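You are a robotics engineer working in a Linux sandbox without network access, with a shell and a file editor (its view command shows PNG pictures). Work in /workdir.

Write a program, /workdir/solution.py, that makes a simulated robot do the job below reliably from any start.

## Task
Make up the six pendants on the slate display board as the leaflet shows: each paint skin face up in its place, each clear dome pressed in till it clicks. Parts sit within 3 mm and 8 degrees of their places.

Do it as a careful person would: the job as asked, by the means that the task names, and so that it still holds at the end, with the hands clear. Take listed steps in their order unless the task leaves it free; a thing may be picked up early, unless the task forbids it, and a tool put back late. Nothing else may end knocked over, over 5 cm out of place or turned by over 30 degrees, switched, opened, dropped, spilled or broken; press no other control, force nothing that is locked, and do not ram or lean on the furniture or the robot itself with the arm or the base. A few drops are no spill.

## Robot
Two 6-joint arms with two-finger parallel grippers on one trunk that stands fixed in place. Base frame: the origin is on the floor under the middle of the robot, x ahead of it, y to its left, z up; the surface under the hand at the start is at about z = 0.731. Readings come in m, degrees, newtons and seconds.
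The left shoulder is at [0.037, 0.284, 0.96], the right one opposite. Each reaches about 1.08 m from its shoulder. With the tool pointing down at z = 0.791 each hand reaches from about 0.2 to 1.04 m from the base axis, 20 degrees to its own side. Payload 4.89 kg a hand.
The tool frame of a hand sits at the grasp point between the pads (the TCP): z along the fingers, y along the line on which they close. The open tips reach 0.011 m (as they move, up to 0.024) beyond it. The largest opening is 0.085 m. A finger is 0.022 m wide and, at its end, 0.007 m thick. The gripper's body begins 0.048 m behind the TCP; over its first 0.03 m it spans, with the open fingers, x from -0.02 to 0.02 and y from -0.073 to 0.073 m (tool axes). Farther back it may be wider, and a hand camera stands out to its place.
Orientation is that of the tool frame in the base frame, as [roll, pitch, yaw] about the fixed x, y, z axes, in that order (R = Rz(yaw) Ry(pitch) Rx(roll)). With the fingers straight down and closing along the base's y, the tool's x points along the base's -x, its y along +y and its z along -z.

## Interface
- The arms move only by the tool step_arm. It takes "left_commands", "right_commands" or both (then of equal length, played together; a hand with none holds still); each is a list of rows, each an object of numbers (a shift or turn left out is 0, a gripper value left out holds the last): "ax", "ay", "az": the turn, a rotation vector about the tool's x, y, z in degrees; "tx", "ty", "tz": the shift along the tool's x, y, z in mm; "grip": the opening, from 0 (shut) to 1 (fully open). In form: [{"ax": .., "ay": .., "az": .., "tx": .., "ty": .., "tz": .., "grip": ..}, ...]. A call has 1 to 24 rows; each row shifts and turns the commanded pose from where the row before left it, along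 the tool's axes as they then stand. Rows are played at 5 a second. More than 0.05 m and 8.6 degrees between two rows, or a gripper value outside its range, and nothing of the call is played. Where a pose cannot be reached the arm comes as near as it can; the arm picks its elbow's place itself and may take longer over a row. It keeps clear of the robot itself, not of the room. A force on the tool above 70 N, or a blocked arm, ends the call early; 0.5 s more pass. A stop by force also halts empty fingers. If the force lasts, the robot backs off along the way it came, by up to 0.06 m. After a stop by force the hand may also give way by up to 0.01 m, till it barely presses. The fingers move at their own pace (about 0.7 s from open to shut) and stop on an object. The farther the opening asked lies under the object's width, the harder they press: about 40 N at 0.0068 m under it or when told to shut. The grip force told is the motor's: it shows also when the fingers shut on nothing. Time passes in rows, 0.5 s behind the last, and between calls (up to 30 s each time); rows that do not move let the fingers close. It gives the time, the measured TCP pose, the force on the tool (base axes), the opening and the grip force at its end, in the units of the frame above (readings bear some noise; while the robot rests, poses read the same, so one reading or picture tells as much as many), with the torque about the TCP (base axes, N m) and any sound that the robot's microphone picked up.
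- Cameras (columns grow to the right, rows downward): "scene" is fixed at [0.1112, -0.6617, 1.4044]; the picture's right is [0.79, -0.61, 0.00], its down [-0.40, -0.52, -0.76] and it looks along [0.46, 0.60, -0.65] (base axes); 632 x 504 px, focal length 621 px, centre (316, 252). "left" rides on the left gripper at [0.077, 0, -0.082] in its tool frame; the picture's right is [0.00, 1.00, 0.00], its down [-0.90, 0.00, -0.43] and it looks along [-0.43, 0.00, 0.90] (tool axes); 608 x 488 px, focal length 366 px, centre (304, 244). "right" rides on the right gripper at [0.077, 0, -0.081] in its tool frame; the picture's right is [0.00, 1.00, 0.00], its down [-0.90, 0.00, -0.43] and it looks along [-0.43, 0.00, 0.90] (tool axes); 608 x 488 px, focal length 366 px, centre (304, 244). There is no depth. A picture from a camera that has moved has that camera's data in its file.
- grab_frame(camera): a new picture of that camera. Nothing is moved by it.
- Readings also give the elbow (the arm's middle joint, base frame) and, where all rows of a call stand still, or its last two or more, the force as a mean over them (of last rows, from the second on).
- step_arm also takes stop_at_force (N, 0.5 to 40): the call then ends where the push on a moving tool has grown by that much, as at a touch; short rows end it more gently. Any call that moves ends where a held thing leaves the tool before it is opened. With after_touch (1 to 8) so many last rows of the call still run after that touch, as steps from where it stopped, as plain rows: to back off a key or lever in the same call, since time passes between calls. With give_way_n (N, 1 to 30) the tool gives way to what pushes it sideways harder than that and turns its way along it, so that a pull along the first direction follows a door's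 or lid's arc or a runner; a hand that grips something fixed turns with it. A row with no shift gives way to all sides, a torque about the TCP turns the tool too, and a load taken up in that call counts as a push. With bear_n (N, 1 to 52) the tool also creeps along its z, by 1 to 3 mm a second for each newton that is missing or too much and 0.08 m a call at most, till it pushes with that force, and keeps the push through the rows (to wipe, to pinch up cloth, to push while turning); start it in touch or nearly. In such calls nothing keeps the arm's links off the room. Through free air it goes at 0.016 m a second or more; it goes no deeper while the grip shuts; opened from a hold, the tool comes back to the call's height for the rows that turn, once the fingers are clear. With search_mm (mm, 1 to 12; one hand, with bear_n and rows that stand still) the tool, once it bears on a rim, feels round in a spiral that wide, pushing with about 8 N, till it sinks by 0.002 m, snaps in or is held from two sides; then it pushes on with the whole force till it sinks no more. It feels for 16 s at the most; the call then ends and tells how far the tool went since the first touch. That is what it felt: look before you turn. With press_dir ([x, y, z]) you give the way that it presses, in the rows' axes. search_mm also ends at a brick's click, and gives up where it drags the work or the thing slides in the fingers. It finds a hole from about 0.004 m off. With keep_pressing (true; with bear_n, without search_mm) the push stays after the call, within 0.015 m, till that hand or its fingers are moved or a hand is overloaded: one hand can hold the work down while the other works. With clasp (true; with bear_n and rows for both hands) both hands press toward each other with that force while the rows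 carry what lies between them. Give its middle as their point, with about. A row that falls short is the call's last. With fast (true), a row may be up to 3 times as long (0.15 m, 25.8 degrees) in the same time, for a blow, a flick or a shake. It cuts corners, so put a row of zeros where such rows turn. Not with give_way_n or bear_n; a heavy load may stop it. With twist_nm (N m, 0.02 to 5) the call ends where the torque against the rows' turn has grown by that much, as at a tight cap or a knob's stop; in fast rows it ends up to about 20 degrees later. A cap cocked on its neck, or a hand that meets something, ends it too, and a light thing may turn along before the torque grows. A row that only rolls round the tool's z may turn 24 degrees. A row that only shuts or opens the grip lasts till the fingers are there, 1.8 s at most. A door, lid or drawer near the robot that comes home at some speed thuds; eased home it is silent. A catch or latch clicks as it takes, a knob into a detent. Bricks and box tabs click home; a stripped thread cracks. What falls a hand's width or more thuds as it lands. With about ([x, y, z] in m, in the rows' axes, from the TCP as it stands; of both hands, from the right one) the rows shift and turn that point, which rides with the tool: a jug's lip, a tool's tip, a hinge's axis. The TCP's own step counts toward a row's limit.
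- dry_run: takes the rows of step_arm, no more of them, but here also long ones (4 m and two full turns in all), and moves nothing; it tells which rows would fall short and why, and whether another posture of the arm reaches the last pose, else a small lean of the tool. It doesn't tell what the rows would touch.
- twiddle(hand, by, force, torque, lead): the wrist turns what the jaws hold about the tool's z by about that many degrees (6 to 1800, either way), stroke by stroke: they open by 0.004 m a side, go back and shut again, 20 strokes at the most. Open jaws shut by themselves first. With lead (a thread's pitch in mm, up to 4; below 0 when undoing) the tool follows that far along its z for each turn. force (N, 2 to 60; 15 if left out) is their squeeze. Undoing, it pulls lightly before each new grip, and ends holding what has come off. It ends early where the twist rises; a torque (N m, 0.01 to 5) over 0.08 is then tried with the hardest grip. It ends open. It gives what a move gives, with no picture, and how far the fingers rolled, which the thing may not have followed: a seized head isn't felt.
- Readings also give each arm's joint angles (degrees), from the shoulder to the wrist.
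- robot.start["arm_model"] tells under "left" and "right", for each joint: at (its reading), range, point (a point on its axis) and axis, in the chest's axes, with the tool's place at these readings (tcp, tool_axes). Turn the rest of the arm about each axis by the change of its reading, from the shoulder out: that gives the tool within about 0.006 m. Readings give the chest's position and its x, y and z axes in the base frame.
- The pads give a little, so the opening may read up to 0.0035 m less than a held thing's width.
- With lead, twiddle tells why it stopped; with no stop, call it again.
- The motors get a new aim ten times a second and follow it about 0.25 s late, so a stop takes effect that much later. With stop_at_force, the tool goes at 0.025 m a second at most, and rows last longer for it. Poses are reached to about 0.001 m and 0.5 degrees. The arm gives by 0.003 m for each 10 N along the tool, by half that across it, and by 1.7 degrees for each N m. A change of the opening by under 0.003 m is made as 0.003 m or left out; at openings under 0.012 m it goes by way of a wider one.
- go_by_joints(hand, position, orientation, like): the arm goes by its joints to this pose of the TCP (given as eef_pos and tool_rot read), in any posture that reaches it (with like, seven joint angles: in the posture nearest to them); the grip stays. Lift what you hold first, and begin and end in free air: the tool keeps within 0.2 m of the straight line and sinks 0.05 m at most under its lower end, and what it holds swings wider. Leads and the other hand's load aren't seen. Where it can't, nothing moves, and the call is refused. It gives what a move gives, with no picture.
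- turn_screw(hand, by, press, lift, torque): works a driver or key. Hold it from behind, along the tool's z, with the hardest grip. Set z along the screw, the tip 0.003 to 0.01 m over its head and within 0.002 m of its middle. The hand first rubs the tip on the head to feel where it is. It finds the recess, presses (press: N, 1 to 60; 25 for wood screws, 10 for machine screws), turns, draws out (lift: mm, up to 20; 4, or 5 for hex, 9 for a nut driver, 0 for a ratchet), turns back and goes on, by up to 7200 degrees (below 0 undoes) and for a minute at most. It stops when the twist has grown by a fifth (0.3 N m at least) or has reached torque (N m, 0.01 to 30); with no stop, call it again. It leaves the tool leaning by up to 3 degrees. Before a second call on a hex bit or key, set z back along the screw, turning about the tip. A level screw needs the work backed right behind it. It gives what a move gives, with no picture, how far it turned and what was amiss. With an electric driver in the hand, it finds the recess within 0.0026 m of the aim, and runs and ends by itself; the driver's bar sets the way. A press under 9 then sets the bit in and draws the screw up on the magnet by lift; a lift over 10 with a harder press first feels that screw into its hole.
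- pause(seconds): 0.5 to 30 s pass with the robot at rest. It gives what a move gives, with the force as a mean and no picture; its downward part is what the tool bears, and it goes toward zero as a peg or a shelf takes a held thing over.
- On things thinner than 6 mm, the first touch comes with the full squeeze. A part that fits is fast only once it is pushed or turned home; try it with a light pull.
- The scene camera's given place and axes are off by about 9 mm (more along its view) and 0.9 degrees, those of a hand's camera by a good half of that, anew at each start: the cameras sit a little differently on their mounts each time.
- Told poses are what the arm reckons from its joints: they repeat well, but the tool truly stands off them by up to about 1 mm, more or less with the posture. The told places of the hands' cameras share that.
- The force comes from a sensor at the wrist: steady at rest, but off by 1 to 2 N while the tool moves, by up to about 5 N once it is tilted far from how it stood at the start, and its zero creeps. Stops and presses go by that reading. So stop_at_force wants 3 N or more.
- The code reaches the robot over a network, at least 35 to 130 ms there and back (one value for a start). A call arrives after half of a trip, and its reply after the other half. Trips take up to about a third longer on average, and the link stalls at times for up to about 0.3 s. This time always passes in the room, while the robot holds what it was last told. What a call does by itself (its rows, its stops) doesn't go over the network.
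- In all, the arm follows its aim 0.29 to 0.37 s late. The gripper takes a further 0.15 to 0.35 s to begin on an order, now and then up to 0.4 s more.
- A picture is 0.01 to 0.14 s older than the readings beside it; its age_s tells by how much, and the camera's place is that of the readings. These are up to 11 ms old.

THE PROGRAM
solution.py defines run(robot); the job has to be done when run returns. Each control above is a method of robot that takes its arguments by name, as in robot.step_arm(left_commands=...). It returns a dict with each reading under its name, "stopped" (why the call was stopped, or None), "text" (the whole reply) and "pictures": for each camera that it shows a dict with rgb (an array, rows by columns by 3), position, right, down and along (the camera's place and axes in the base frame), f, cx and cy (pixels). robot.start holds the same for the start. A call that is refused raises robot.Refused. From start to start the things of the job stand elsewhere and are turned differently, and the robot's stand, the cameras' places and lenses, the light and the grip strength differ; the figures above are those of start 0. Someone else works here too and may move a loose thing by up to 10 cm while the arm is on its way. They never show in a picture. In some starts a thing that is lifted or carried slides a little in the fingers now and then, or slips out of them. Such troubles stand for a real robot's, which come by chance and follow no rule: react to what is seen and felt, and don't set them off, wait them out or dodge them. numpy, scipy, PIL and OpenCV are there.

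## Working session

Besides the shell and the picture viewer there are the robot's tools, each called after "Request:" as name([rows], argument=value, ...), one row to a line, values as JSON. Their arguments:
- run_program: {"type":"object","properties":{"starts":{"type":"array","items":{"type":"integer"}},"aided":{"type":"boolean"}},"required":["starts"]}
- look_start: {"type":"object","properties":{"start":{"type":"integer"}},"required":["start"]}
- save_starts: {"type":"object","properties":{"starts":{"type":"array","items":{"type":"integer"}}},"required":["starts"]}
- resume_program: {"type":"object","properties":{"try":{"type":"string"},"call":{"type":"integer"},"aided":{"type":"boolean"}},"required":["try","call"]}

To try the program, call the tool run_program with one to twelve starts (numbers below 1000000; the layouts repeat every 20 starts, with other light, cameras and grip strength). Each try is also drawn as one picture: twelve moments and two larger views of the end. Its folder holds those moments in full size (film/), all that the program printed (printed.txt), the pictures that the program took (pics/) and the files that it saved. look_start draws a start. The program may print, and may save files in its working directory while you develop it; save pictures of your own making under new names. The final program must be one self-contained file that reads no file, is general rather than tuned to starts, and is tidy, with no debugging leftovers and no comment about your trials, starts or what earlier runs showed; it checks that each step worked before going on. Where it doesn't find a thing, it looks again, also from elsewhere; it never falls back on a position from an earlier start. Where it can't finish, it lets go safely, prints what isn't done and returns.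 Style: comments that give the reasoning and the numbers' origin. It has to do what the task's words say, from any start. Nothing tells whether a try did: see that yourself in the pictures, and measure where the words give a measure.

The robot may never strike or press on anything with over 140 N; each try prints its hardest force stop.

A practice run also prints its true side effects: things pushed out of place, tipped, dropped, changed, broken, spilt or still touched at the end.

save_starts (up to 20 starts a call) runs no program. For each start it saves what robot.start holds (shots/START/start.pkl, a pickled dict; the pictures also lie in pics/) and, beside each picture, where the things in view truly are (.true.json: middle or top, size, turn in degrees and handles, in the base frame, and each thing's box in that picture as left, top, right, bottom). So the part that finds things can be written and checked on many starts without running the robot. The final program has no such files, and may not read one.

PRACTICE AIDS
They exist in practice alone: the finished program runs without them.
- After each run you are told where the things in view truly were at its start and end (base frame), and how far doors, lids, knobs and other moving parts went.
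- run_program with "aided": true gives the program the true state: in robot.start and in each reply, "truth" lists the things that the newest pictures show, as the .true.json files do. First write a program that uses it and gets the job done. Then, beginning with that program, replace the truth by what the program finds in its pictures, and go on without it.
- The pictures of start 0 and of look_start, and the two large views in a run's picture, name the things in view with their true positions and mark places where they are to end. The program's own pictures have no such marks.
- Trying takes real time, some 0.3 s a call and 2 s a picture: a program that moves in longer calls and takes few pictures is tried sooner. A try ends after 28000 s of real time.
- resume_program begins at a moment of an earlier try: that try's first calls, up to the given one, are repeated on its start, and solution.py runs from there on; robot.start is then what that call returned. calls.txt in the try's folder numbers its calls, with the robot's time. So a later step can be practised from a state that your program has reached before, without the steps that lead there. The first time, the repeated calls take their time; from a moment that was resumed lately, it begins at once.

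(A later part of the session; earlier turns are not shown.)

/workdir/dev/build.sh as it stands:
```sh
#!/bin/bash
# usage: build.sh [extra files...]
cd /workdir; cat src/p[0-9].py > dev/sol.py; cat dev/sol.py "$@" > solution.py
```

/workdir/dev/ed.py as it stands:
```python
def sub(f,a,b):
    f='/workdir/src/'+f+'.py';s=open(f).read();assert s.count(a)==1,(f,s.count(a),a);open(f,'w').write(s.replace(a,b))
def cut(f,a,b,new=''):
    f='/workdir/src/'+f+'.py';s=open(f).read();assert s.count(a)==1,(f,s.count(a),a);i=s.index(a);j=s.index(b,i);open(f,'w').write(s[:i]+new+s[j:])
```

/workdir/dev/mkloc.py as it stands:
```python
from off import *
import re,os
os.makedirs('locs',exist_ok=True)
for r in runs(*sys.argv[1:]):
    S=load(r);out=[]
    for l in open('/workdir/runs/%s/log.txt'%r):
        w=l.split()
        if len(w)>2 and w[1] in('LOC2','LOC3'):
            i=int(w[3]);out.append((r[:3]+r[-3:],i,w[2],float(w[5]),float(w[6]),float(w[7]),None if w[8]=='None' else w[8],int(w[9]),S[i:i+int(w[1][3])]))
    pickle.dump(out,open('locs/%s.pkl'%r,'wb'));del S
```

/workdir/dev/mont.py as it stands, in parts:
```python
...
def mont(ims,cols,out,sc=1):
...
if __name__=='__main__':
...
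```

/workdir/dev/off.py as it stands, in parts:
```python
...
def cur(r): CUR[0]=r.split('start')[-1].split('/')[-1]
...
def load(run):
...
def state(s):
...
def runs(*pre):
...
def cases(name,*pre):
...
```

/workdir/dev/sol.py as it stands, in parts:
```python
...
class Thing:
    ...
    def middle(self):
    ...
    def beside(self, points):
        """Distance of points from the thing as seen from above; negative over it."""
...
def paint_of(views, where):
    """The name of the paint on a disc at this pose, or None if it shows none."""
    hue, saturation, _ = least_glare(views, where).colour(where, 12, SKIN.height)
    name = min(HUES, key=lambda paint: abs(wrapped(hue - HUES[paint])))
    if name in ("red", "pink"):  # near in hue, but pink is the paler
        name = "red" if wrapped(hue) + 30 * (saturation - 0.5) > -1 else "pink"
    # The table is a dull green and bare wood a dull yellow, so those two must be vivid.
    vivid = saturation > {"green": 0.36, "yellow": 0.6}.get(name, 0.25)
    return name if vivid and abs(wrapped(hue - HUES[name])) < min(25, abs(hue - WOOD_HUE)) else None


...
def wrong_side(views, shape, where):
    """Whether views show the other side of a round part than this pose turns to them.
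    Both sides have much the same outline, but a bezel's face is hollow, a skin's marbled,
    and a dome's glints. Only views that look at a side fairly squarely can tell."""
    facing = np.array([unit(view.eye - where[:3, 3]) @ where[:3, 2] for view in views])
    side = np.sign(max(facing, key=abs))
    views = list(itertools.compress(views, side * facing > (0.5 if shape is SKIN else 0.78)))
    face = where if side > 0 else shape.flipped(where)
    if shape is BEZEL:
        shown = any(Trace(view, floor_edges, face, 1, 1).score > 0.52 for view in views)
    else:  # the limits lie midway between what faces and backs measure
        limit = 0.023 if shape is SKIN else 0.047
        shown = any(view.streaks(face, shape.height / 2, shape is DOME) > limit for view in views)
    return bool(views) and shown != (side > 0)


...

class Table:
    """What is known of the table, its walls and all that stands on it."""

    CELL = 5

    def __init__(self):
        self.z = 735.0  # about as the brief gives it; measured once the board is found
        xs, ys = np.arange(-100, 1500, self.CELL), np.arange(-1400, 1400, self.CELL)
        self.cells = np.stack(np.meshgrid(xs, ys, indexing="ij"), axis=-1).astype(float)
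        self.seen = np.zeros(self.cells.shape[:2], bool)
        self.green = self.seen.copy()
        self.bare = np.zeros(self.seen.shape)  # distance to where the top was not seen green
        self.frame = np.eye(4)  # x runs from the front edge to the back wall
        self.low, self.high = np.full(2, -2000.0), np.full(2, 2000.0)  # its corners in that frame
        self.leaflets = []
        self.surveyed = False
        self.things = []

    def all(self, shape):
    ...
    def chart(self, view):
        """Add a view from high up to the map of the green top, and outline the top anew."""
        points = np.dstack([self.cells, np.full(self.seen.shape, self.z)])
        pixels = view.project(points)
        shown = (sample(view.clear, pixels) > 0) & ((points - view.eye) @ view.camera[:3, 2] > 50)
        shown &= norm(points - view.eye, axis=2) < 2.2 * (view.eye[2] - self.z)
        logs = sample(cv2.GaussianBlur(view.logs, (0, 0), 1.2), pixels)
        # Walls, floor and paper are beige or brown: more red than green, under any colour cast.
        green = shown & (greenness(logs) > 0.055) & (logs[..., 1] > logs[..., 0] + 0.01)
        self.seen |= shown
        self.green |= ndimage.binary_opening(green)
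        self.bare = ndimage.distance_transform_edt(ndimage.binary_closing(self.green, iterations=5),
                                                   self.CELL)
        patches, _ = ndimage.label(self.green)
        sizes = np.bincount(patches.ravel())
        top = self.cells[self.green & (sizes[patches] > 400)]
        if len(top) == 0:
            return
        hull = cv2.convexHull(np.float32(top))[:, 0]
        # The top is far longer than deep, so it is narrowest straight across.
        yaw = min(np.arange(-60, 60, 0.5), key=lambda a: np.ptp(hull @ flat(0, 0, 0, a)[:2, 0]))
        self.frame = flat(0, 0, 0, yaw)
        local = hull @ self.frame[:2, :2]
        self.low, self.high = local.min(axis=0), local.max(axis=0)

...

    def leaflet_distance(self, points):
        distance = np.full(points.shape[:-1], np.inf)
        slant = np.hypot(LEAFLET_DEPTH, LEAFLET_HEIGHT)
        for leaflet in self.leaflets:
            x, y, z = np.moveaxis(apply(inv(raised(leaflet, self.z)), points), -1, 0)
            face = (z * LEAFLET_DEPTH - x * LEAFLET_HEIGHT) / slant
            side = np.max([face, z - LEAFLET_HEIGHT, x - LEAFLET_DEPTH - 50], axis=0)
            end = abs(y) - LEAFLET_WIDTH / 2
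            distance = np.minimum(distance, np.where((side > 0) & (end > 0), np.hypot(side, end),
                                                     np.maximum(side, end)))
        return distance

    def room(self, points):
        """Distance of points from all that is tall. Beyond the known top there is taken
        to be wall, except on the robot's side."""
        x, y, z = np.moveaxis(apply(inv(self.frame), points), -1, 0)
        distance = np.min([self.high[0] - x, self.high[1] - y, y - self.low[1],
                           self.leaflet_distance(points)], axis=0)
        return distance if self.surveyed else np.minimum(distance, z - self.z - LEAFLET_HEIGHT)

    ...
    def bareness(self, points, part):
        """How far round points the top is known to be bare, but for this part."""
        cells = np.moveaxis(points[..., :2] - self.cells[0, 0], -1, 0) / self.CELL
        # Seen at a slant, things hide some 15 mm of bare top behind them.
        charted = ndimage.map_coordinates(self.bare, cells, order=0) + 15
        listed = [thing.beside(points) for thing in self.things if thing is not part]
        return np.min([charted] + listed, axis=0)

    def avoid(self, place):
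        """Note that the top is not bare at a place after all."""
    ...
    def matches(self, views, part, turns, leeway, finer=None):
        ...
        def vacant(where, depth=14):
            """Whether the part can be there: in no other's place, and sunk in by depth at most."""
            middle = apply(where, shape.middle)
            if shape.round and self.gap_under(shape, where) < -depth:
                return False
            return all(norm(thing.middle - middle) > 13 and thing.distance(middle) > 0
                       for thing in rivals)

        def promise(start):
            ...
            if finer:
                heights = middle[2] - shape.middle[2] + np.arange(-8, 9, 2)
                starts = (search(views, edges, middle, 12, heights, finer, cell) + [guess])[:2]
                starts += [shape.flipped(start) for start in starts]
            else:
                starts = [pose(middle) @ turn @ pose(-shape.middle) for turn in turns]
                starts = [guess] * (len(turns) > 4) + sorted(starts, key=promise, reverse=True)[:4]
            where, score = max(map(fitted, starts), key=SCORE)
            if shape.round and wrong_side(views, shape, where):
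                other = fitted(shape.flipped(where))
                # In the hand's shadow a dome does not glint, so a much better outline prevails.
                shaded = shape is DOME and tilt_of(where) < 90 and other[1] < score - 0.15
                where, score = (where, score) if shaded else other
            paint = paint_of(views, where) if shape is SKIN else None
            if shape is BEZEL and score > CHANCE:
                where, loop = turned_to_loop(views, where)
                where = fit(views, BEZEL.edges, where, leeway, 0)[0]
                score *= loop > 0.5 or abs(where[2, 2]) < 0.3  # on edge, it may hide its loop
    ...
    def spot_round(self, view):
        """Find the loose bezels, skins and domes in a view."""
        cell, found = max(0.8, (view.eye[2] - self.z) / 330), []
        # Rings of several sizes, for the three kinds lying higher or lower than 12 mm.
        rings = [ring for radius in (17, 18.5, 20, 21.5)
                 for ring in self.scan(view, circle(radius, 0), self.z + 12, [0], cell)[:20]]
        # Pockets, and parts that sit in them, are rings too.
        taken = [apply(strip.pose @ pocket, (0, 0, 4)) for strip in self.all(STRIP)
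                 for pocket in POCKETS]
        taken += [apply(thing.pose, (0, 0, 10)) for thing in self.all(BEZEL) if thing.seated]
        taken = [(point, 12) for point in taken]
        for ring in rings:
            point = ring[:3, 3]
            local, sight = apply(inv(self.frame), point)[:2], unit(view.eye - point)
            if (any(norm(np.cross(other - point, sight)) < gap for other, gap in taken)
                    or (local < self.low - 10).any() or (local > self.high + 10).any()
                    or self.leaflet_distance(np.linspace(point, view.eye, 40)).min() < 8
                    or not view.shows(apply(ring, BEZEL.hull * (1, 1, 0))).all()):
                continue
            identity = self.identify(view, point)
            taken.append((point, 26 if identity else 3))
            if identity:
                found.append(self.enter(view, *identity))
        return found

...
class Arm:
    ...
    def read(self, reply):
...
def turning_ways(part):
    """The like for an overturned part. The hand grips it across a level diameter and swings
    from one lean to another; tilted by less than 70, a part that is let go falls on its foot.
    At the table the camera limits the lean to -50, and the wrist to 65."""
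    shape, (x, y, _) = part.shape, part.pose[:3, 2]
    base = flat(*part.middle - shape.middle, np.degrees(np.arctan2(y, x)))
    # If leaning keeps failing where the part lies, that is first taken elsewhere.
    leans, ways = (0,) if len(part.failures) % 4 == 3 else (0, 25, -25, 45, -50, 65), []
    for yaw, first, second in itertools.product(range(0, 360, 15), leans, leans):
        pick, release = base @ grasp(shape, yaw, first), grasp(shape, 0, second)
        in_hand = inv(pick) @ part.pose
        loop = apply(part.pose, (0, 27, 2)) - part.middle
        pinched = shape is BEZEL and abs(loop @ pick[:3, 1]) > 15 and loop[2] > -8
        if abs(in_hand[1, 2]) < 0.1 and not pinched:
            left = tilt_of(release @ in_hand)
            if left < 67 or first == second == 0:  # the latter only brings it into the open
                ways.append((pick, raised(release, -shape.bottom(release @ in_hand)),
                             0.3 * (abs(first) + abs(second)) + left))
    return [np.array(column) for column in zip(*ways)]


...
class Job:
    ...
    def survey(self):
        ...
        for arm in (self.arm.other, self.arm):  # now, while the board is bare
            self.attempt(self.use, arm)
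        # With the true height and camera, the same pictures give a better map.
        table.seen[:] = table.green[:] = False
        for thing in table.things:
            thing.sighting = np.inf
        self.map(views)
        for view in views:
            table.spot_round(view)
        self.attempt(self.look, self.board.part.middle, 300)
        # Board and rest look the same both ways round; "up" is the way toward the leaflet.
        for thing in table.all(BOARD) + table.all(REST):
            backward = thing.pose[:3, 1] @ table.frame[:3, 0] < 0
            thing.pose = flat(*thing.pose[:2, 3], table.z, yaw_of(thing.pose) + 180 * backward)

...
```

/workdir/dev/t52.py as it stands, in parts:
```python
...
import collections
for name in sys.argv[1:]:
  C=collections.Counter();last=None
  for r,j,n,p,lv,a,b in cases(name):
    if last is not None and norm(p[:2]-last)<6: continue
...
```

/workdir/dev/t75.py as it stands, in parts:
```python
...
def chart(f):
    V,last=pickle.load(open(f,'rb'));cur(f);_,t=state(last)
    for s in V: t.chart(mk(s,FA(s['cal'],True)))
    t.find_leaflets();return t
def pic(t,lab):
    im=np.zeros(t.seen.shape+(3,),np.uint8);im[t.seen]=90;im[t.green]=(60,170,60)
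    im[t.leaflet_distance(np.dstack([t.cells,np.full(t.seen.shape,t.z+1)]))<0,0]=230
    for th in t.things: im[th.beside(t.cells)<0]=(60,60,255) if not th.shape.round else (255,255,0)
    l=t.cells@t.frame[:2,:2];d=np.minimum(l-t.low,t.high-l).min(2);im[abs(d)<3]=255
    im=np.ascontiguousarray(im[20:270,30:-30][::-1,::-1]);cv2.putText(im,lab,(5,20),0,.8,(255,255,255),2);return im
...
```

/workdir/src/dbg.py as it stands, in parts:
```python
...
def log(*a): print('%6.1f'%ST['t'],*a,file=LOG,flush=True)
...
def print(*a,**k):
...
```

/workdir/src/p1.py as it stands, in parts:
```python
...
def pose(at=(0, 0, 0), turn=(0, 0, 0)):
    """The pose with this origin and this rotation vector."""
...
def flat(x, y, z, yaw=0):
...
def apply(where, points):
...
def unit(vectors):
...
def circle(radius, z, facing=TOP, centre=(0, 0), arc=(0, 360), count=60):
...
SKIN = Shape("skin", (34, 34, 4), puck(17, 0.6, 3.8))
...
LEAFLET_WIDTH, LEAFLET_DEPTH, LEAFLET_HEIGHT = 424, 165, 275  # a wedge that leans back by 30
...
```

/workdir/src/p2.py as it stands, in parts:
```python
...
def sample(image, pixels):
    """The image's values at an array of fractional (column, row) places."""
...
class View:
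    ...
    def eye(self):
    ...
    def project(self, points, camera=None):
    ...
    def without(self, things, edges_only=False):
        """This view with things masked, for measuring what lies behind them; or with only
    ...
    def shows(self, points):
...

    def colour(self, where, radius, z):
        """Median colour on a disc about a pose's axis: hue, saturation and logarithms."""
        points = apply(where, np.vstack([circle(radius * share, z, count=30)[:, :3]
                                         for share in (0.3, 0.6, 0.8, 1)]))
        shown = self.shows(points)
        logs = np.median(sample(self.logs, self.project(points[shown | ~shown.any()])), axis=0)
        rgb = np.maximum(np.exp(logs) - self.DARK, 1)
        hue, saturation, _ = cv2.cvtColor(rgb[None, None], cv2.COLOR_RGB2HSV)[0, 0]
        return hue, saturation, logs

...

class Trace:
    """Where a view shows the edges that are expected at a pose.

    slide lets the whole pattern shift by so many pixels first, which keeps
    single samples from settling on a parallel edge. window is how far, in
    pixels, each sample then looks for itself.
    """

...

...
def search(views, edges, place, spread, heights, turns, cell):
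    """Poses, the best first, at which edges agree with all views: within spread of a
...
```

View /workdir/pics/a.png

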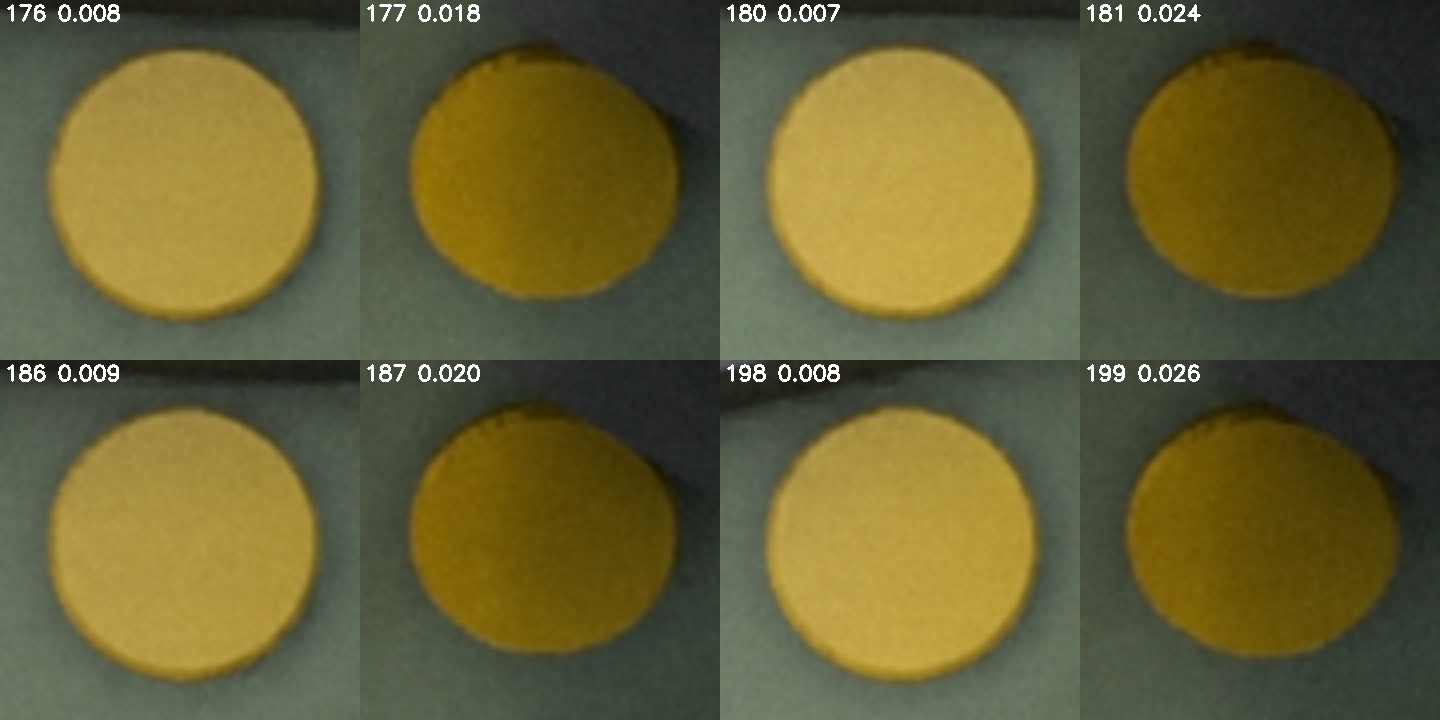

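```bash
cd /workdir/dev; grep -l "examine.* t180" ../runs/*/log.txt | tr '\n' ' '; cat > mkflip.py <<'E'
from off import *
import re
out=[]
for r in runs('02'):
    try: L=open('/workdir/runs/%s/log.txt'%r).read().split('\n')
    except Exception: continue
    name=None;todo=[]
    for l in L:
        if '===' in l: name=[n for n in('strip','bezel','skin','dome') if n in l][0]
        m=re.search(r'examine #(\d+) \((\S+) (\S+) (\S+) y(\S+) t(\S+)\) level (\w+) TRUE d\S+ \S+ foot(\d+) y\S+ t(\d+)',l)
        if m and name=='skin' and (int(m[9])>176 or int(m[9])<3 and r>'025'): todo.append(m)
    if not todo: continue
    S=load(r)
    for m in todo:
        j=int(m[1]);z=float(m[4])-4*(float(m[6])>90)
        for k in (j-2,j-1,j):
            if 'measure' in S[k]['why']:
                s=dict(S[k]);s['truth']=None;out.append((r[-3:],k,int(m[9])>90,flat(float(m[2]),float(m[3]),z),s))
    del S
pickle.dump(out,open('flips.pkl','wb'));print(len(out),sum(o[2] for o in out))
E
python mkflip.py
```

```text
../runs/017_start116/log.txt ../runs/021_start207/log.txt ../runs/022_start207/log.txt ../runs/023_start207/log.txt ../runs/023_start212/log.txt ../runs/024_start207/log.txt ../runs/026_start221/log.txt ../runs/028_start222/log.txt ../runs/028_start224/log.txt ../runs/028_start227/log.txt ../runs/028_start230/log.txt ../runs/028_start231/log.txt ../runs/028_start233/log.txt ../runs/028_start235/log.txt 452 133
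```

```bash
cd /workdir/dev; cat > t77.py <<'E'
from off import *
disc=np.vstack([circle(r,2,count=8*r)[:,:3] for r in range(1,13)]);K=cv2.getStructuringElement(cv2.MORPH_ELLIPSE,(7,7))
def meas(v,w):
    px=v.project(apply(w,disc));o=[]
    for g in (v.logs.mean(2),np.log(v.levels.mean(2))):
        b=sample(cv2.morphologyEx(g,cv2.MORPH_TOPHAT,K),px);d=sample(cv2.morphologyEx(g,cv2.MORPH_BLACKHAT,K),px)
        hp=sample(g-cv2.GaussianBlur(g,(0,0),.8),px)
        o+=[np.percentile(b,97),np.percentile(d,80),np.median(abs(hp)),np.percentile(b,50)]
    return o
R=[];I=[]
for r,k,fl,w,s in pickle.load(open('flips.pkl','rb')):
    cur(r);v,t=state(s)
    if unit(v.eye-w[:3,3])[2]<.5 or norm(v.eye-w[:3,3])>340 or not v.shows(apply(w,disc)).all() or not paint_of([v],w): continue
    R.append([fl]+meas(v,w));I.append((r,k,paint_of([v],w)))
for r,j,n,p,lv,a,b in cases('skin'):
    if p[4]>3: continue
    for k,s in ((j-1,a),(j,b)):
        v=state(s)[0];w=flat(*p[:3]);R.append([0]+meas(v,w));I.append((r+'s',k,paint_of([v],w)))
pickle.dump((np.array(R),I),open('t77.pkl','wb'))
E
python t77.py; cat > t78.py <<'E'
from off import *
R,I=pickle.load(open('t77.pkl','rb'));F=R[:,0]>0
for n,m in (('now',R[:,1]-R[:,2]),('lum',R[:,5]-R[:,6]),('b-7hp',R[:,1]-7*R[:,3]),('lum b-7hp',R[:,5]-7*R[:,7]),('lum b',R[:,5]),('lum b-2b50',R[:,5]-2*R[:,8]),('b-2b50',R[:,1]-2*R[:,4])):
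    print(n,'back',1000*np.percentile(m[F],[50,90,98,100]),'face',1000*np.percentile(m[~F],[0,1,3,10,50]))
    print('    ',[I[i] for i in np.where(F)[0][np.argsort(-m[F])[:3]]],[I[i] for i in np.where(~F)[0][np.argsort(m[~F])[:4]]])
E
python t78.py
```

```text
now back [  8.78  20.51 171.86 234.22] face [ -1.8    6.87  26.44  39.15 142.1 ]
     [('222', 219, 'green'), ('222', 215, 'green'), ('222', 216, 'green')] [('241', 207, 'pink'), ('116s', 225, 'green'), ('116s', 222, 'green'), ('116s', 228, 'green')]
lum back [  6.94  14.26 153.21 199.29] face [-17.61   4.77  23.46  32.93 119.47]
     [('222', 219, 'green'), ('222', 215, 'green'), ('222', 216, 'green')] [('224', 136, 'yellow'), ('224', 136, 'yellow'), ('241', 207, 'pink'), ('116s', 225, 'green')]
b-7hp back [  8.38  20.74 163.14 227.51] face [ -1.13   4.63  28.46  40.24 142.92]
     [('222', 219, 'green'), ('222', 215, 'green'), ('222', 216, 'green')] [('211s', 112, None), ('116s', 228, 'green'), ('116s', 225, 'green'), ('116s', 222, 'green')]
lum b-7hp back [  6.14  13.36 148.38 199.36] face [ -0.7    3.64  26.76  34.37 122.13]
     [('222', 219, 'green'), ('222', 215, 'green'), ('222', 216, 'green')] [('211s', 112, None), ('116s', 228, 'green'), ('116s', 225, 'green'), ('116s', 222, 'green')]
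lum b back [ 15.57  30.37 224.48 300.27] face [  5.89  12.91  43.8   59.13 176.41]
     [('222', 219, 'green'), ('222', 215, 'green'), ('222', 216, 'green')] [('116s', 225, 'green'), ('116s', 222, 'green'), ('116s', 228, 'green'), ('116s', 229, 'green')]
lum b-2b50 back [  7.57  16.43 180.16 242.63] face [  3.77   7.94  34.68  42.44 148.82]
     [('222', 215, 'green'), ('222', 219, 'green'), ('222', 216, 'green')] [('116s', 225, 'green'), ('116s', 222, 'green'), ('116s', 228, 'green'), ('116s', 229, 'green')]
b-2b50 back [  8.79  21.61 197.37 265.76] face [  4.01   8.84  37.7   48.45 165.69]
     [('222', 215, 'green'), ('222', 219, 'green'), ('222', 216, 'green')] [('116s', 225, 'green'), ('116s', 222, 'green'), ('116s', 228, 'green'), ('116s', 229, 'green')]
```

```bash
cd /workdir/dev; cat > t78.py <<'E'
from off import *
R,I=pickle.load(open('t77.pkl','rb'));F=R[:,0]>0
for n,m in (('now',R[:,1]-R[:,2]),('lum b-2b50',R[:,5]-2*R[:,8]),('lum b-3b50',R[:,5]-3*R[:,8]),('b-3b50',R[:,1]-3*R[:,4])):
    print(n)
    print('  B',' '.join('%s:%d%s=%.0f'%(I[i][0],I[i][1],str(I[i][2])[0],1000*m[i]) for i in np.where(F)[0][np.argsort(-m[F])[:16]]))
    print('  F',' '.join('%s:%d%s=%.0f'%(I[i][0],I[i][1],str(I[i][2])[0],1000*m[i]) for i in np.where(~F)[0][np.argsort(m[~F])[:28]] if I[i][0]!='116s'))
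ims=[];m=R[:,5]-2*R[:,8];want=[I[i][:2] for i in np.where(F)[0][np.argsort(-m[F])[:12]]]
for r,k,fl,w,s in pickle.load(open('flips.pkl','rb')):
    if (r,k) in want:
        want.remove((r,k));v,t=state(s);c=v.project(apply(w,[[0,0,4]]))[0].astype(int)
        im=cv2.resize(v.rgb[c[1]-45:c[1]+45,c[0]-45:c[0]+45],None,fx=2.5,fy=2.5,interpolation=cv2.INTER_CUBIC);cv2.putText(im,'%s %d'%(r,k),(4,20),0,.6,(255,255,255),1);ims.append(im)
mont(ims,6,'/workdir/pics/a.png',1)
E
python t78.py
```

```text
now
  B 222:219g=234 222:215g=215 222:216g=176 222:220g=169 231:148g=157 222:218g=105 231:146g=87 231:152g=82 231:153g=25 222:199y=25 222:181y=24 222:181y=24 222:205y=21 222:199y=20 222:187y=19 222:195y=18
  F 241:207p=-2 211s:112N=7 207s:46r=10 207s:75y=10 207s:74y=11 207s:47r=12 204s:107N=19 227:196p=22 209:127p=23 209:128p=25 209:122p=25 210s:109N=25 119s:431p=26 207s:120p=26 206s:177p=26 221:131r=27 103s:183p=28 205s:395p=28 222:259p=28 203:130p=29 108s:192p=30 241:201p=30
lum b-2b50
  B 222:215g=243 222:219g=232 222:216g=186 222:220g=175 231:148g=123 222:218g=115 231:146g=74 231:152g=71 231:153g=23 222:181y=19 222:199y=18 222:181y=18 222:205y=17 222:199y=16 222:187y=16 222:177y=16
  F 211s:112N=8 207s:74y=8 207s:46r=10 207s:75y=11 207s:47r=11 204s:107N=20 227:196p=26 221:131r=28 210s:109N=30 211s:133p=34 222:259p=34 209:122p=34 119s:431p=35 119s:440p=35 204s:121p=35 241:215p=35 103s:183p=36 207s:120p=36 109s:202N=36
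lum b-3b50
  B 222:215g=215 222:219g=197 222:216g=165 222:220g=152 231:148g=112 222:218g=104 231:146g=65 231:152g=62 222:181y=13 222:177y=13 222:199y=13 222:187y=12 222:177y=12 222:181y=12 224:194b=11 222:187y=11
  F 207s:74y=2 207s:47r=2 211s:112N=7 207s:75y=7 207s:46r=8 204s:107N=19 227:196p=21 241:215p=24 117s:423r=25 108s:191p=25 207s:77y=26 221:131r=27 211s:133p=27 220:114p=27 213s:120p=27 214:136p=28 219:116p=28 210s:122p=28 203:129p=28
b-3b50
  B 222:215g=234 222:219g=220 222:216g=181 222:220g=171 231:148g=146 222:218g=107 231:146g=76 231:152g=70 222:201y=15 222:201y=14 222:183y=13 231:153g=12 222:183y=12 224:194b=12 235:305p=11 222:177y=11
  F 207s:47r=1 207s:74y=2 207s:75y=7 211s:112N=7 207s:46r=9 204s:107N=19 227:196p=23 117s:423r=27 108s:191p=28 241:215p=28 221:131r=29 210s:109N=29 211s:133p=30 214:136p=30 219:116p=31 119s:440p=32 114s:284p=32 210s:122p=32 213s:120p=32 204s:121p=32
```

View /workdir/pics/a.png

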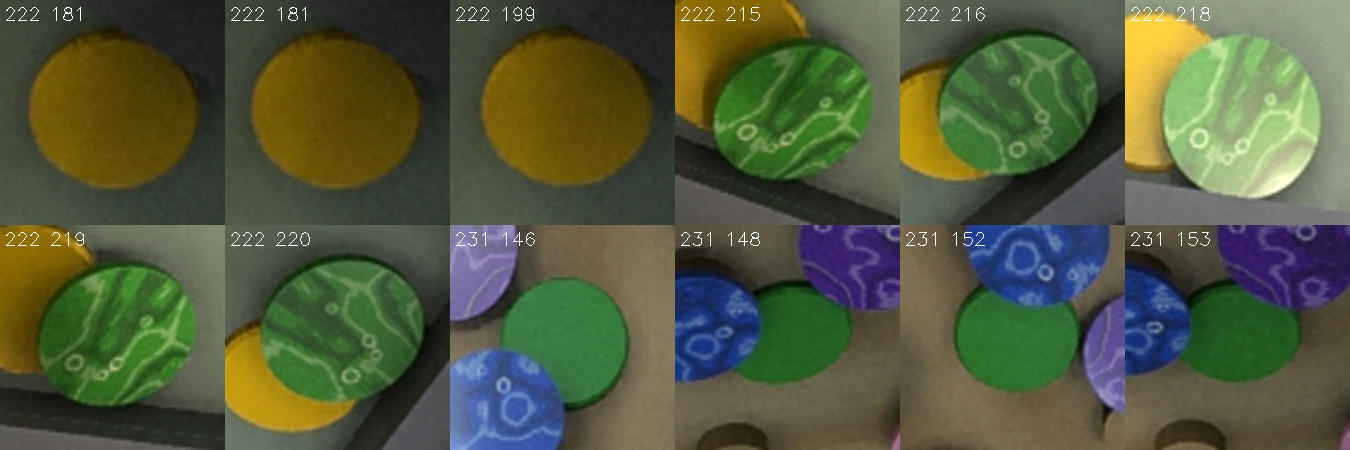

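```bash
cd /workdir/dev; sed -e "s/name=='skin'/name=='dome'/; s/-4\*(float/-15*(float/; s/flips.pkl/flipd.pkl/; s/>176/>160/" mkflip.py > mkflipd.py; python mkflipd.py; cat > t79.py <<'E'
from off import *
disc=np.vstack([circle(r,7.5,count=8*r)[:,:3] for r in range(1,13)]);K=cv2.getStructuringElement(cv2.MORPH_ELLIPSE,(7,7))
def meas(v,w):
    px=v.project(apply(w,disc));g=v.logs.mean(2)
    B=cv2.morphologyEx(g,cv2.MORPH_TOPHAT,K);patch=cv2.dilate(g-B,K,iterations=4);B[(B>.1)&(patch>g-.08)]=0
    b=sample(B,px);d=sample(cv2.morphologyEx(g,cv2.MORPH_BLACKHAT,K),px)
    return [np.percentile(b,97)-np.percentile(d,80),np.percentile(b,97)-3*np.median(b)]
import collections
D=collections.defaultdict(list)
for r,k,fl,w,s in pickle.load(open('flipd.pkl','rb')):
    cur(r);v,t=state(s)
    if unit(v.eye-w[:3,3])[2]<.78 or norm(v.eye-w[:3,3])>340 or not v.shows(apply(w,disc)).all() or norm(v.project(w[:3,3])-(304,160))>100: continue
    D[(fl,r,round(w[0,3],1))].append(meas(v,w))
for c in (0,1):
    for fl in (True,False):
        L=sorted([(np.max(v,0)[c]*1000,k[1:]) for k,v in D.items() if k[0]==fl],reverse=fl)
        print(c,fl,len(L),' '.join('%.0f:%s'%(a,k[0]) for a,k in L[:12]))
E
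python t79.py
```

```text
93 10
0 True 3 24:233 14:227 13:230
0 False 37 102:220 116:227 123:212 134:231 141:206 143:224 144:212 152:227 157:231 162:216 166:206 170:218
1 True 3 23:233 12:227 11:230
1 False 37 93:220 112:227 124:212 125:231 138:224 139:206 143:212 145:227 150:216 153:231 165:206 168:209
```

```bash
cd /workdir/dev; cat > e101.py <<'E'
from ed import *
cut('p2','''    def colour(self, where, radius, z):''','''

class Trace:''','''    def disc(self, where, radius, z):
        """Pixels on a disc about a pose's axis: those that are not masked, if there are any."""
        points = apply(where, np.vstack([circle(ring, z, count=8 * ring)[:, :3]
                                         for ring in range(1, radius + 1)]))
        shown = self.shows(points)
        return self.project(points[shown | ~shown.any()])

    def colour(self, where, radius, z):
        """Median colour on such a disc: hue, saturation and logarithms."""
        logs = np.median(sample(self.logs, self.disc(where, radius, z)), axis=0)
        rgb = np.maximum(np.exp(logs) - self.DARK, 1)
        hue, saturation, _ = cv2.cvtColor(rgb[None, None], cv2.COLOR_RGB2HSV)[0, 0]
        return hue, saturation, logs

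    def streaks(self, where, z, mirroring=False):
        """How far fine bright streaks stand out of the grain on the face of a round part."""
        grey, kernel = self.logs.mean(axis=2), cv2.getStructuringElement(cv2.MORPH_ELLIPSE, (7, 7))
        bright = cv2.morphologyEx(grey, cv2.MORPH_TOPHAT, kernel)
        if mirroring:  # a flat face shows a lamp as a broad patch, whose ragged rim is no streak
            patch = cv2.dilate(grey - bright, kernel, iterations=4)
            bright[(bright > 0.1) & (patch > grey - 0.08)] = 0
        peaks, usual = np.percentile(sample(bright, self.disc(where, 12, z)), (97, 50))
        return peaks - 3 * usual
''')
sub('p3','limit = 0.023 if shape is SKIN else 0.047','limit = 0.02 if shape is SKIN else 0.045')
sub('p3','30 * (saturation - 0.5) > -1','30 * (saturation - 0.5) > -3')
sub('p3','''            if shape.round and wrong_side(views, shape, where):
''','''            above = [thing for thing in rivals if thing.pose[2, 3] > middle[2] + 8]
            if shape.round and wrong_side([view.without(above) for view in views], shape, where):
''')
sub('p3','''            return all(norm(thing.middle - middle) > 13 and thing.distance(middle) > 0
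                       for thing in rivals)
''','''            others = [thing for thing in rivals
                      if norm(thing.middle - middle) <= 13 or thing.distance(middle) <= 0]
            if shape is SKIN and others:  # its paint tells a skin from one that it lies on
                return paint_of(views, where) == part.colour != others[0].colour
            return not others
''')
sub('p3','''class Table:
''','''def large_patches(mask):
    """A chart's mask without the patches that are smaller than a strip and its shadow."""
    patches, _ = ndimage.label(mask)
    return mask & (np.bincount(patches.ravel())[patches] > 600)


class Table:
''')
sub('p3','''        patches, _ = ndimage.label(self.green)
        sizes = np.bincount(patches.ravel())
        top = self.cells[self.green & (sizes[patches] > 400)]
''','''        top = self.cells[large_patches(self.green)]
''')
sub('p3','''        self.frame = np.eye(4)  # x runs''','''        self.clutter = self.bare + 1000  # distance to what stands on it but is not of the kit
        self.frame = np.eye(4)  # x runs''')
sub('p3','''    def leaflet_distance(self, points):
        distance = np.full(points.shape[:-1], np.inf)
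''','''    def find_clutter(self):
        """Chart whatever else hides the top, well away from the kit."""
        local = self.cells @ self.frame[:2, :2]
        inside = ((local > self.low + 40) & (local < self.high - 40)).all(axis=2)
        hidden = large_patches(inside & self.seen & ~self.green)
        for thing in self.things:
            hidden &= thing.beside(self.cells) > 250
        if hidden.any():
            self.clutter = ndimage.distance_transform_edt(~hidden, self.CELL)

    def charted(self, chart, points):
        cells = np.moveaxis(points[..., :2] - self.cells[0, 0], -1, 0) / self.CELL
        return ndimage.map_coordinates(chart, cells, order=0, mode="nearest")

    def clearance(self, points):
        """Distance of points from the leaflets, and from the clutter, which may be as tall."""
        distance = np.maximum(self.charted(self.clutter, points),
                              points[..., 2] - self.z - LEAFLET_HEIGHT)
''')
sub('p3','self.leaflet_distance(points)], axis=0)','self.clearance(points)], axis=0)')
sub('p3','self.leaflet_distance(np.linspace','self.clearance(np.linspace')
sub('p3','''        cells = np.moveaxis(points[..., :2] - self.cells[0, 0], -1, 0) / self.CELL
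        # Seen at a slant, things hide some 15 mm of bare top behind them.
        charted = ndimage.map_coordinates(self.bare, cells, order=0) + 15
        listed = [thing.beside(points) for thing in self.things if thing is not part]
        return np.min([charted] + listed, axis=0)
''','''        listed = [thing.beside(points) for thing in self.things if thing is not part]
        # Seen at a slant, things hide some 15 mm of bare top behind them.
        return np.min([self.charted(self.bare, points) + 15] + listed, axis=0)
''')
sub('p3','''        # Walls, floor and paper are beige or brown: more red than green, under any colour cast.
''','''        # Walls, floor and paper are beige or brown: more red than green.
''')
sub('p5','''            table.spot_round(view)
''','''            table.spot_round(view)
        table.find_clutter()
''')
sub('p5','''    # If leaning keeps failing where the part lies, that is first taken elsewhere.
    leans, ways = (0,) if len(part.failures) % 4 == 3 else''','''    # If leaning has failed where the part fell, that is first taken elsewhere.
    leans, ways = (0,) if len(part.failures) > 1 else''')
E
python e101.py; ./build.sh src/dbg.py; sed -i 's/t.leaflet_distance(np.dstack(\[t.cells,np.full(t.seen.shape,t.z+1)\]))<0/t.clearance(np.dstack([t.cells,np.full(t.seen.shape,t.z+1)]))<=0/; s/t.find_leaflets();/t.find_leaflets();t.find_clutter();/' t75.py; (python t52.py skin > o0.txt 2>&1 &) ; python t75.py $(seq 200 219) 224 231 227 235; cat o0.txt
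```

```text
skin 103 97 was t0 False now True t1 False true [0] 0.5s
skin 103 109 was t0 False now True t0 False true [0] 0.5s
skin 103 121 was t1 False now True t1 False true [0] 0.5s
skin 103 133 was t0 False now True t0 False true [0] 0.4s
skin 108 144 was t20 False now True t20 False true [19] 4.1s
```

View /workdir/pics/a.png

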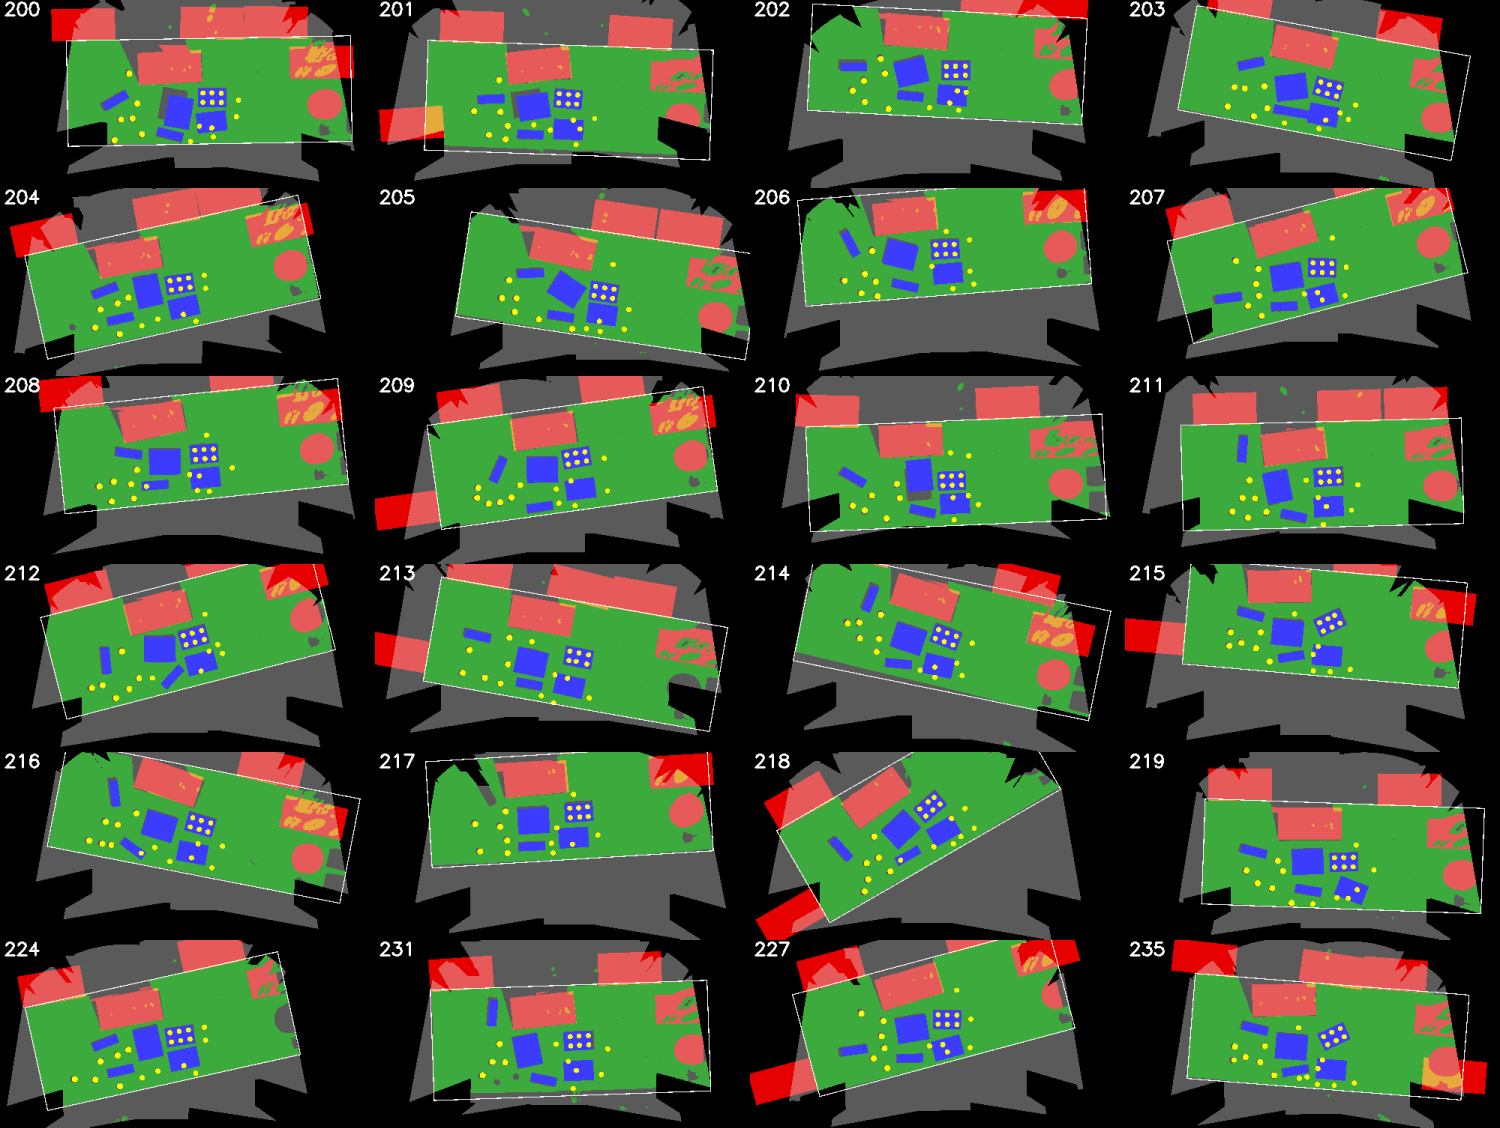

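```bash
cd /workdir/dev; cat t57.py; ls locs | tr '\n' ' '; timeout 500 python t52.py dome bezel > o1.txt 2>&1; cat o0.txt o1.txt
```

```text
from off import *
for r,i,V,tb,q,T in locs(*sys.argv[1:]):
    if r=='023207' and i>570 and i not in(592,596,624,642): continue
    t0=time.time();F=[];m0=Table.matches
    def m(*a): r=m0(*a);F.append(['%.2f t%.0f'%(s,tilt_of(w)) for w,s,_ in r]);return r
    Table.matches=m;ok=tb.locate(V,q);Table.matches=m0
    print(r,i,q.shape.name,ok,'tilt %.0f'%tilt_of(q.pose),q.level,F,'%.0fs'%(time.time()-t0),[(q.middle-t['c'],t['tilt']) for t in T if norm(t['c']-q.middle)<20 or t['tilt']>20],flush=True)
022_start207.pkl 023_start207.pkl 023_start212.pkl 025_start203.pkl 025_start205.pkl 025_start206.pkl 025_start208.pkl 025_start209.pkl 025_start212.pkl 025_start214.pkl 025_start216.pkl 025_start217.pkl 025_start218.pkl 025_start219.pkl 025_start220.pkl skin 103 97 was t0 False now True t1 False true [0] 0.5s
skin 103 109 was t0 False now True t0 False true [0] 0.5s
skin 103 121 was t1 False now True t1 False true [0] 0.5s
skin 103 133 was t0 False now True t0 False true [0] 0.4s
skin 108 144 was t20 False now True t20 False true [19] 4.1s
skin 109 192 was t24 False now True t20 False true [25] 4.0s
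skin 109 232 was t15 False now True t15 False true [15] 4.1s
skin 114 148 was t20 False now True t20 False true [20] 4.2s
skin 114 200 was t24 False now True t16 False true [24] 4.0s
skin 116 190 was t0 False now True t0 False true [0] 0.5s
skin 116 202 was t0 False now True t0 False true [0] 0.4s
skin 116 206 was t18 False now True t12 False true [17] 4.2s
skin 116 211 was t0 False now True t0 False true [0] 0.5s
skin 116 223 was t0 True now True t180 True true [180] 0.5s
skin 116 236 was t0 False now True t0 False true [0] 0.3s
skin 116 266 was t0 False now True t1 False true [0] 0.3s
skin 116 271 was t0 False now True t0 False true [0] 0.4s
skin 116 282 was t0 False now True t1 False true [0] 0.4s
skin 116 286 was t0 False now True t0 False true [0] 0.3s
skin 116 291 was t0 False now True t0 False true [0] 0.5s
skin 117 423 was t0 False now True t0 False true [0] 0.4s
skin 119 150 was t23 False now True t23 False true [24] 4.2s
skin 119 171 was t23 False now True t23 False true [21] 4.2s
skin 119 195 was t49 False now False t0 True true [70] 4.2s
skin 119 410 was t1 False now True t0 False true [] 0.4s
skin 119 413 was t0 False now True t0 False true [0] 0.5s
skin 119 436 was t19 False now True t19 False true [18] 4.2s
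skin 205 285 was t5 False now False t0 True true [0] 4.1s
skin 205 352 was t5 False now False t0 True true [0] 4.0s
skin 207 44 was t180 True now True t180 True true [180] 0.3s
skin 207 47 was t0 True now True t180 True true [] 0.4s
skin 207 75 was t0 True now True t180 True true [] 0.4s
skin Counter({True: 138, np.False_: 32})
dome 103 206 was t10 False now True t10 False true [] 4.4s
dome 118 129 was t14 False now True t11 False true [] 4.6s
dome 108 199 was t21 False now True t21 False true [] 4.4s
dome 108 217 was t0 False now True t180 True true [] 0.3s
dome 108 222 was t0 False now True t180 True true [] 0.3s
dome 108 227 was t0 False now True t180 True true [] 4.0s
dome 108 232 was t0 True now True t180 True true [] 3.7s
dome 108 240 was t15 False now True t16 False true [] 4.3s
dome 108 272 was t15 False now True t15 False true [] 4.4s
dome 109 255 was t0 False now True t5 False true [0] 4.3s
dome 109 269 was t1 False now True t7 False true [] 3.8s
dome 109 295 was t0 False now True t180 True true [] 0.3s
dome 109 300 was t0 True now True t180 True true [] 0.4s
dome 109 304 was t0 True now True t180 True true [] 0.3s
dome 114 291 was t2 False now True t13 False true [] 4.4s
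dome 114 295 was t1 False now True t180 True true [] 0.3s
dome 114 300 was t0 False now True t180 True true [] 0.4s
dome 114 305 was t4 False now True t180 True true [] 0.4s
dome 114 310 was t1 False now True t180 True true [] 0.3s
dome 114 315 was t0 False now True t180 True true [] 0.4s
dome 114 320 was t0 False now True t180 True true [] 0.4s
dome 114 325 was t0 False now True t180 True true [] 0.4s
dome 114 330 was t1 False now True t180 True true [] 0.3s
dome 114 335 was t0 False now True t180 True true [] 0.3s
dome 114 340 was t0 False now True t180 True true [] 0.5s
dome 114 345 was t0 False now True t180 True true [] 0.3s
dome 114 350 was t1 False now True t180 True true [] 0.4s
dome 114 355 was t0 False now True t180 True true [] 0.4s
dome 114 360 was t1 False now True t180 True true [] 3.7s
dome 114 365 was t1 False now True t180 True true [] 0.4s
dome 114 370 was t1 False now True t180 True true [] 0.3s
dome 114 375 was t0 False now True t180 True true [] 0.4s
dome 114 380 was t0 False now True t180 True true [] 0.3s
dome 114 385 was t0 False now True t180 True true [] 0.4s
dome 114 390 was t1 False now True t180 True true [] 0.4s
dome 114 399 was t0 False now True t180 True true [] 0.4s
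dome 114 404 was t1 False now True t180 True true [] 0.4s
dome 114 409 was t1 False now True t180 True true [] 0.4s
dome 114 414 was t0 False now True t180 True true [] 0.3s
dome 114 419 was t0 False now True t180 True true [] 0.4s
dome 114 424 was t0 False now True t180 True true [] 0.4s
dome 114 429 was t0 False now True t180 True true [] 0.4s
dome 114 434 was t0 False now True t180 True true [] 0.4s
dome 116 310 was t1 False now True t180 True true [] 0.3s
dome 116 315 was t1 False now True t180 True true [] 0.3s
dome 116 320 was t1 False now True t180 True true [] 0.6s
dome 116 325 was t1 False now True t180 True true [] 0.5s
dome 116 330 was t1 False now True t180 True true [180] 0.6s
dome 116 335 was t1 False now True t180 True true [180] 0.5s
dome 116 340 was t1 False now True t180 True true [180] 0.3s
dome 116 345 was t0 False now True t180 True true [180] 0.5s
dome 116 350 was t1 False now True t180 True true [180] 0.4s
dome 116 355 was t1 False now True t180 True true [180] 0.5s
dome 116 359 was t0 False now True t180 True true [] 0.3s
dome 116 364 was t0 False now True t180 True true [] 0.5s
dome 116 369 was t1 False now True t180 True true [] 0.5s
dome 116 374 was t1 False now True t180 True true [180] 0.6s
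dome 116 379 was t0 False now True t180 True true [] 0.6s
dome 116 384 was t0 False now True t180 True true [180] 0.6s
dome 116 389 was t17 False now True t180 True true [180] 0.4s
dome 116 394 was t0 False now True t180 True true [180] 0.4s
dome 116 399 was t1 False now True t180 True true [180] 0.5s
dome 116 404 was t1 False now True t1 False true [] 0.4s
dome 116 413 was t0 False now True t180 True true [] 0.6s
dome 116 426 was t30 False now True t29 False true [] 4.1s
dome 117 459 was t49 False now True t7 False true [] 4.6s
dome 117 468 was t18 False now True t18 False true [] 4.6s
dome 117 481 was t0 True now False t0 True true [] 4.0s
dome 117 487 was t0 True now True t180 True true [] 0.6s
dome 117 492 was t1 False now False t0 True true [] 3.9s
dome 117 497 was t1 False now True t180 True true [] 0.5s
dome 117 502 was t0 True now True t180 True true [] 0.4s
dome 117 507 was t2 False now False t0 True true [] 3.2s
dome 117 512 was t0 False now True t180 True true [] 0.5s
dome 117 517 was t0 True now True t180 True true [] 0.4s
dome 117 532 was t28 False now True t28 False true [] 4.3s
dome 119 462 was t19 False now True t18 False true [] 4.5s
dome 201 130 was t9 False now True t0 True true [0] 4.3s
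dome 201 140 was t1 False now True t0 True true [] 4.3s
dome 201 158 was t0 True now True t8 False true [] 4.5s
dome 206 194 was t18 False now True t160 False true [20] 4.6s
dome 213 133 was t16 False now True t21 False true [] 4.7s
dome 207 24 was t167 False now True t12 False true [] 4.8s
dome Counter({True: 123, np.False_: 83})
bezel 108 82 was t18 False now True t18 False true [18] 5.6s
bezel 108 98 was t38 False now True t37 False true [37] 5.5s
bezel 108 123 was t34 False now True t34 False true [34] 5.4s
bezel 109 104 was t31 False now True t31 False true [31] 5.5s
bezel 114 122 was t2 False now True t18 False true [18] 4.6s
bezel 116 171 was t33 False now True t33 False true [33] 4.4s
bezel 206 99 was t6 False now True t0 False true [0] 0.6s
bezel 211 56 was t5 False now True t0 True true [6] 0.4s
bezel 212 56 was t0 False now True t0 False true [0] 0.4s
```

```bash
cd /workdir/dev; sed -i 's/for name in sys.argv\[1:\]:/for name in sys.argv[1].split(","):/; s/in cases(name):/in cases(name,*sys.argv[2:]):/' t52.py; mkdir -p /tmp/old && cp off.py mont.py t52.py /tmp/old/ && cat ../bak/src_028/p[0-9].py > /tmp/old/sol.py && ln -sfn /workdir/dev/sets /tmp/old/sets; (cd /tmp/old; python t52.py dome 018 > o.txt 2>&1 &); python mkloc.py 028_start224; timeout 500 python t57.py 028_start224 | grep skin | cut -c1-200; cat /tmp/old/o.txt
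```

```text
028224 119 skin True tilt 4 False [['0.70 t4']] 1s [(array([-0.15, -0.85, -0.51]), 6)]
028224 134 skin True tilt 0 True [['0.59 t1'], ['0.59 t1'], []] 44s [(array([-0.37, -0.32,  0.14]), 0)]
028224 145 skin True tilt 0 True [['0.84 t1']] 1s [(array([ 0.62, -0.55,  0.14]), 0)]
028224 165 skin True tilt 24 False [['0.44 t2'], ['0.75 t24']] 15s [(array([ 0.16, -0.68, -0.51]), 24)]
028224 183 skin True tilt 21 False [['0.51 t1'], ['0.61 t21']] 10s [(array([-0.51, -0.65, -2.23]), 168)]
028224 185 skin True tilt 169 False [['0.58 t179'], ['0.64 t169']] 4s [(array([ 0.02, -0.89, -1.06]), 168)]
028224 187 skin True tilt 11 False [['0.45 t2'], ['0.55 t11'], []] 29s [(array([ 0.12, -0.7 , -1.64]), 168)]
028224 196 skin True tilt 0 True [['0.85 t0']] 1s [(array([ 0.09, -0.42,  0.14]), 0)]
028224 208 skin True tilt 13 False [['0.53 t4', '0.49 t2'], ['0.75 t13', '0.54 t7']] 15s [(array([-0.18, -0.6 , -0.26]), 13)]
028224 250 skin True tilt 0 True [['0.60 t1'], ['0.60 t2'], []] 44s []
028224 253 skin True tilt 0 True [['0.64 t2'], ['0.59 t4'], []] 43s []
028224 256 skin True tilt 0 True [['0.80 t0']] 1s [(array([-0.62,  0.01,  0.14]), 0)]
028224 259 skin True tilt 0 True [['0.77 t0']] 1s [(array([-0.68, -0.73,  0.14]), 0)]
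028224 262 skin True tilt 6 False [['0.50 t3'], ['0.58 t6'], []] 43s []
028224 265 skin True tilt 3 False [['0.64 t3'], ['0.55 t8'], []] 35s []
028224 268 skin False tilt 0 True [[], [], []] 29s []
028224 271 skin True tilt 0 True [['0.61 t3'], ['0.63 t5'], []] 42s []
028224 274 skin True tilt 3 False [['0.74 t3', '-0.40 t3']] 1s []
dome 201 130 was t9 False now True t0 True true [0] 4.5s
dome 201 140 was t1 False now True t0 True true [] 4.4s
dome 201 158 was t0 True now True t8 False true [] 4.4s
dome 206 194 was t18 False now True t160 False true [20] 5.0s
dome 213 133 was t16 False now True t21 False true [] 5.0s
dome Counter({True: 71, False: 5})
```

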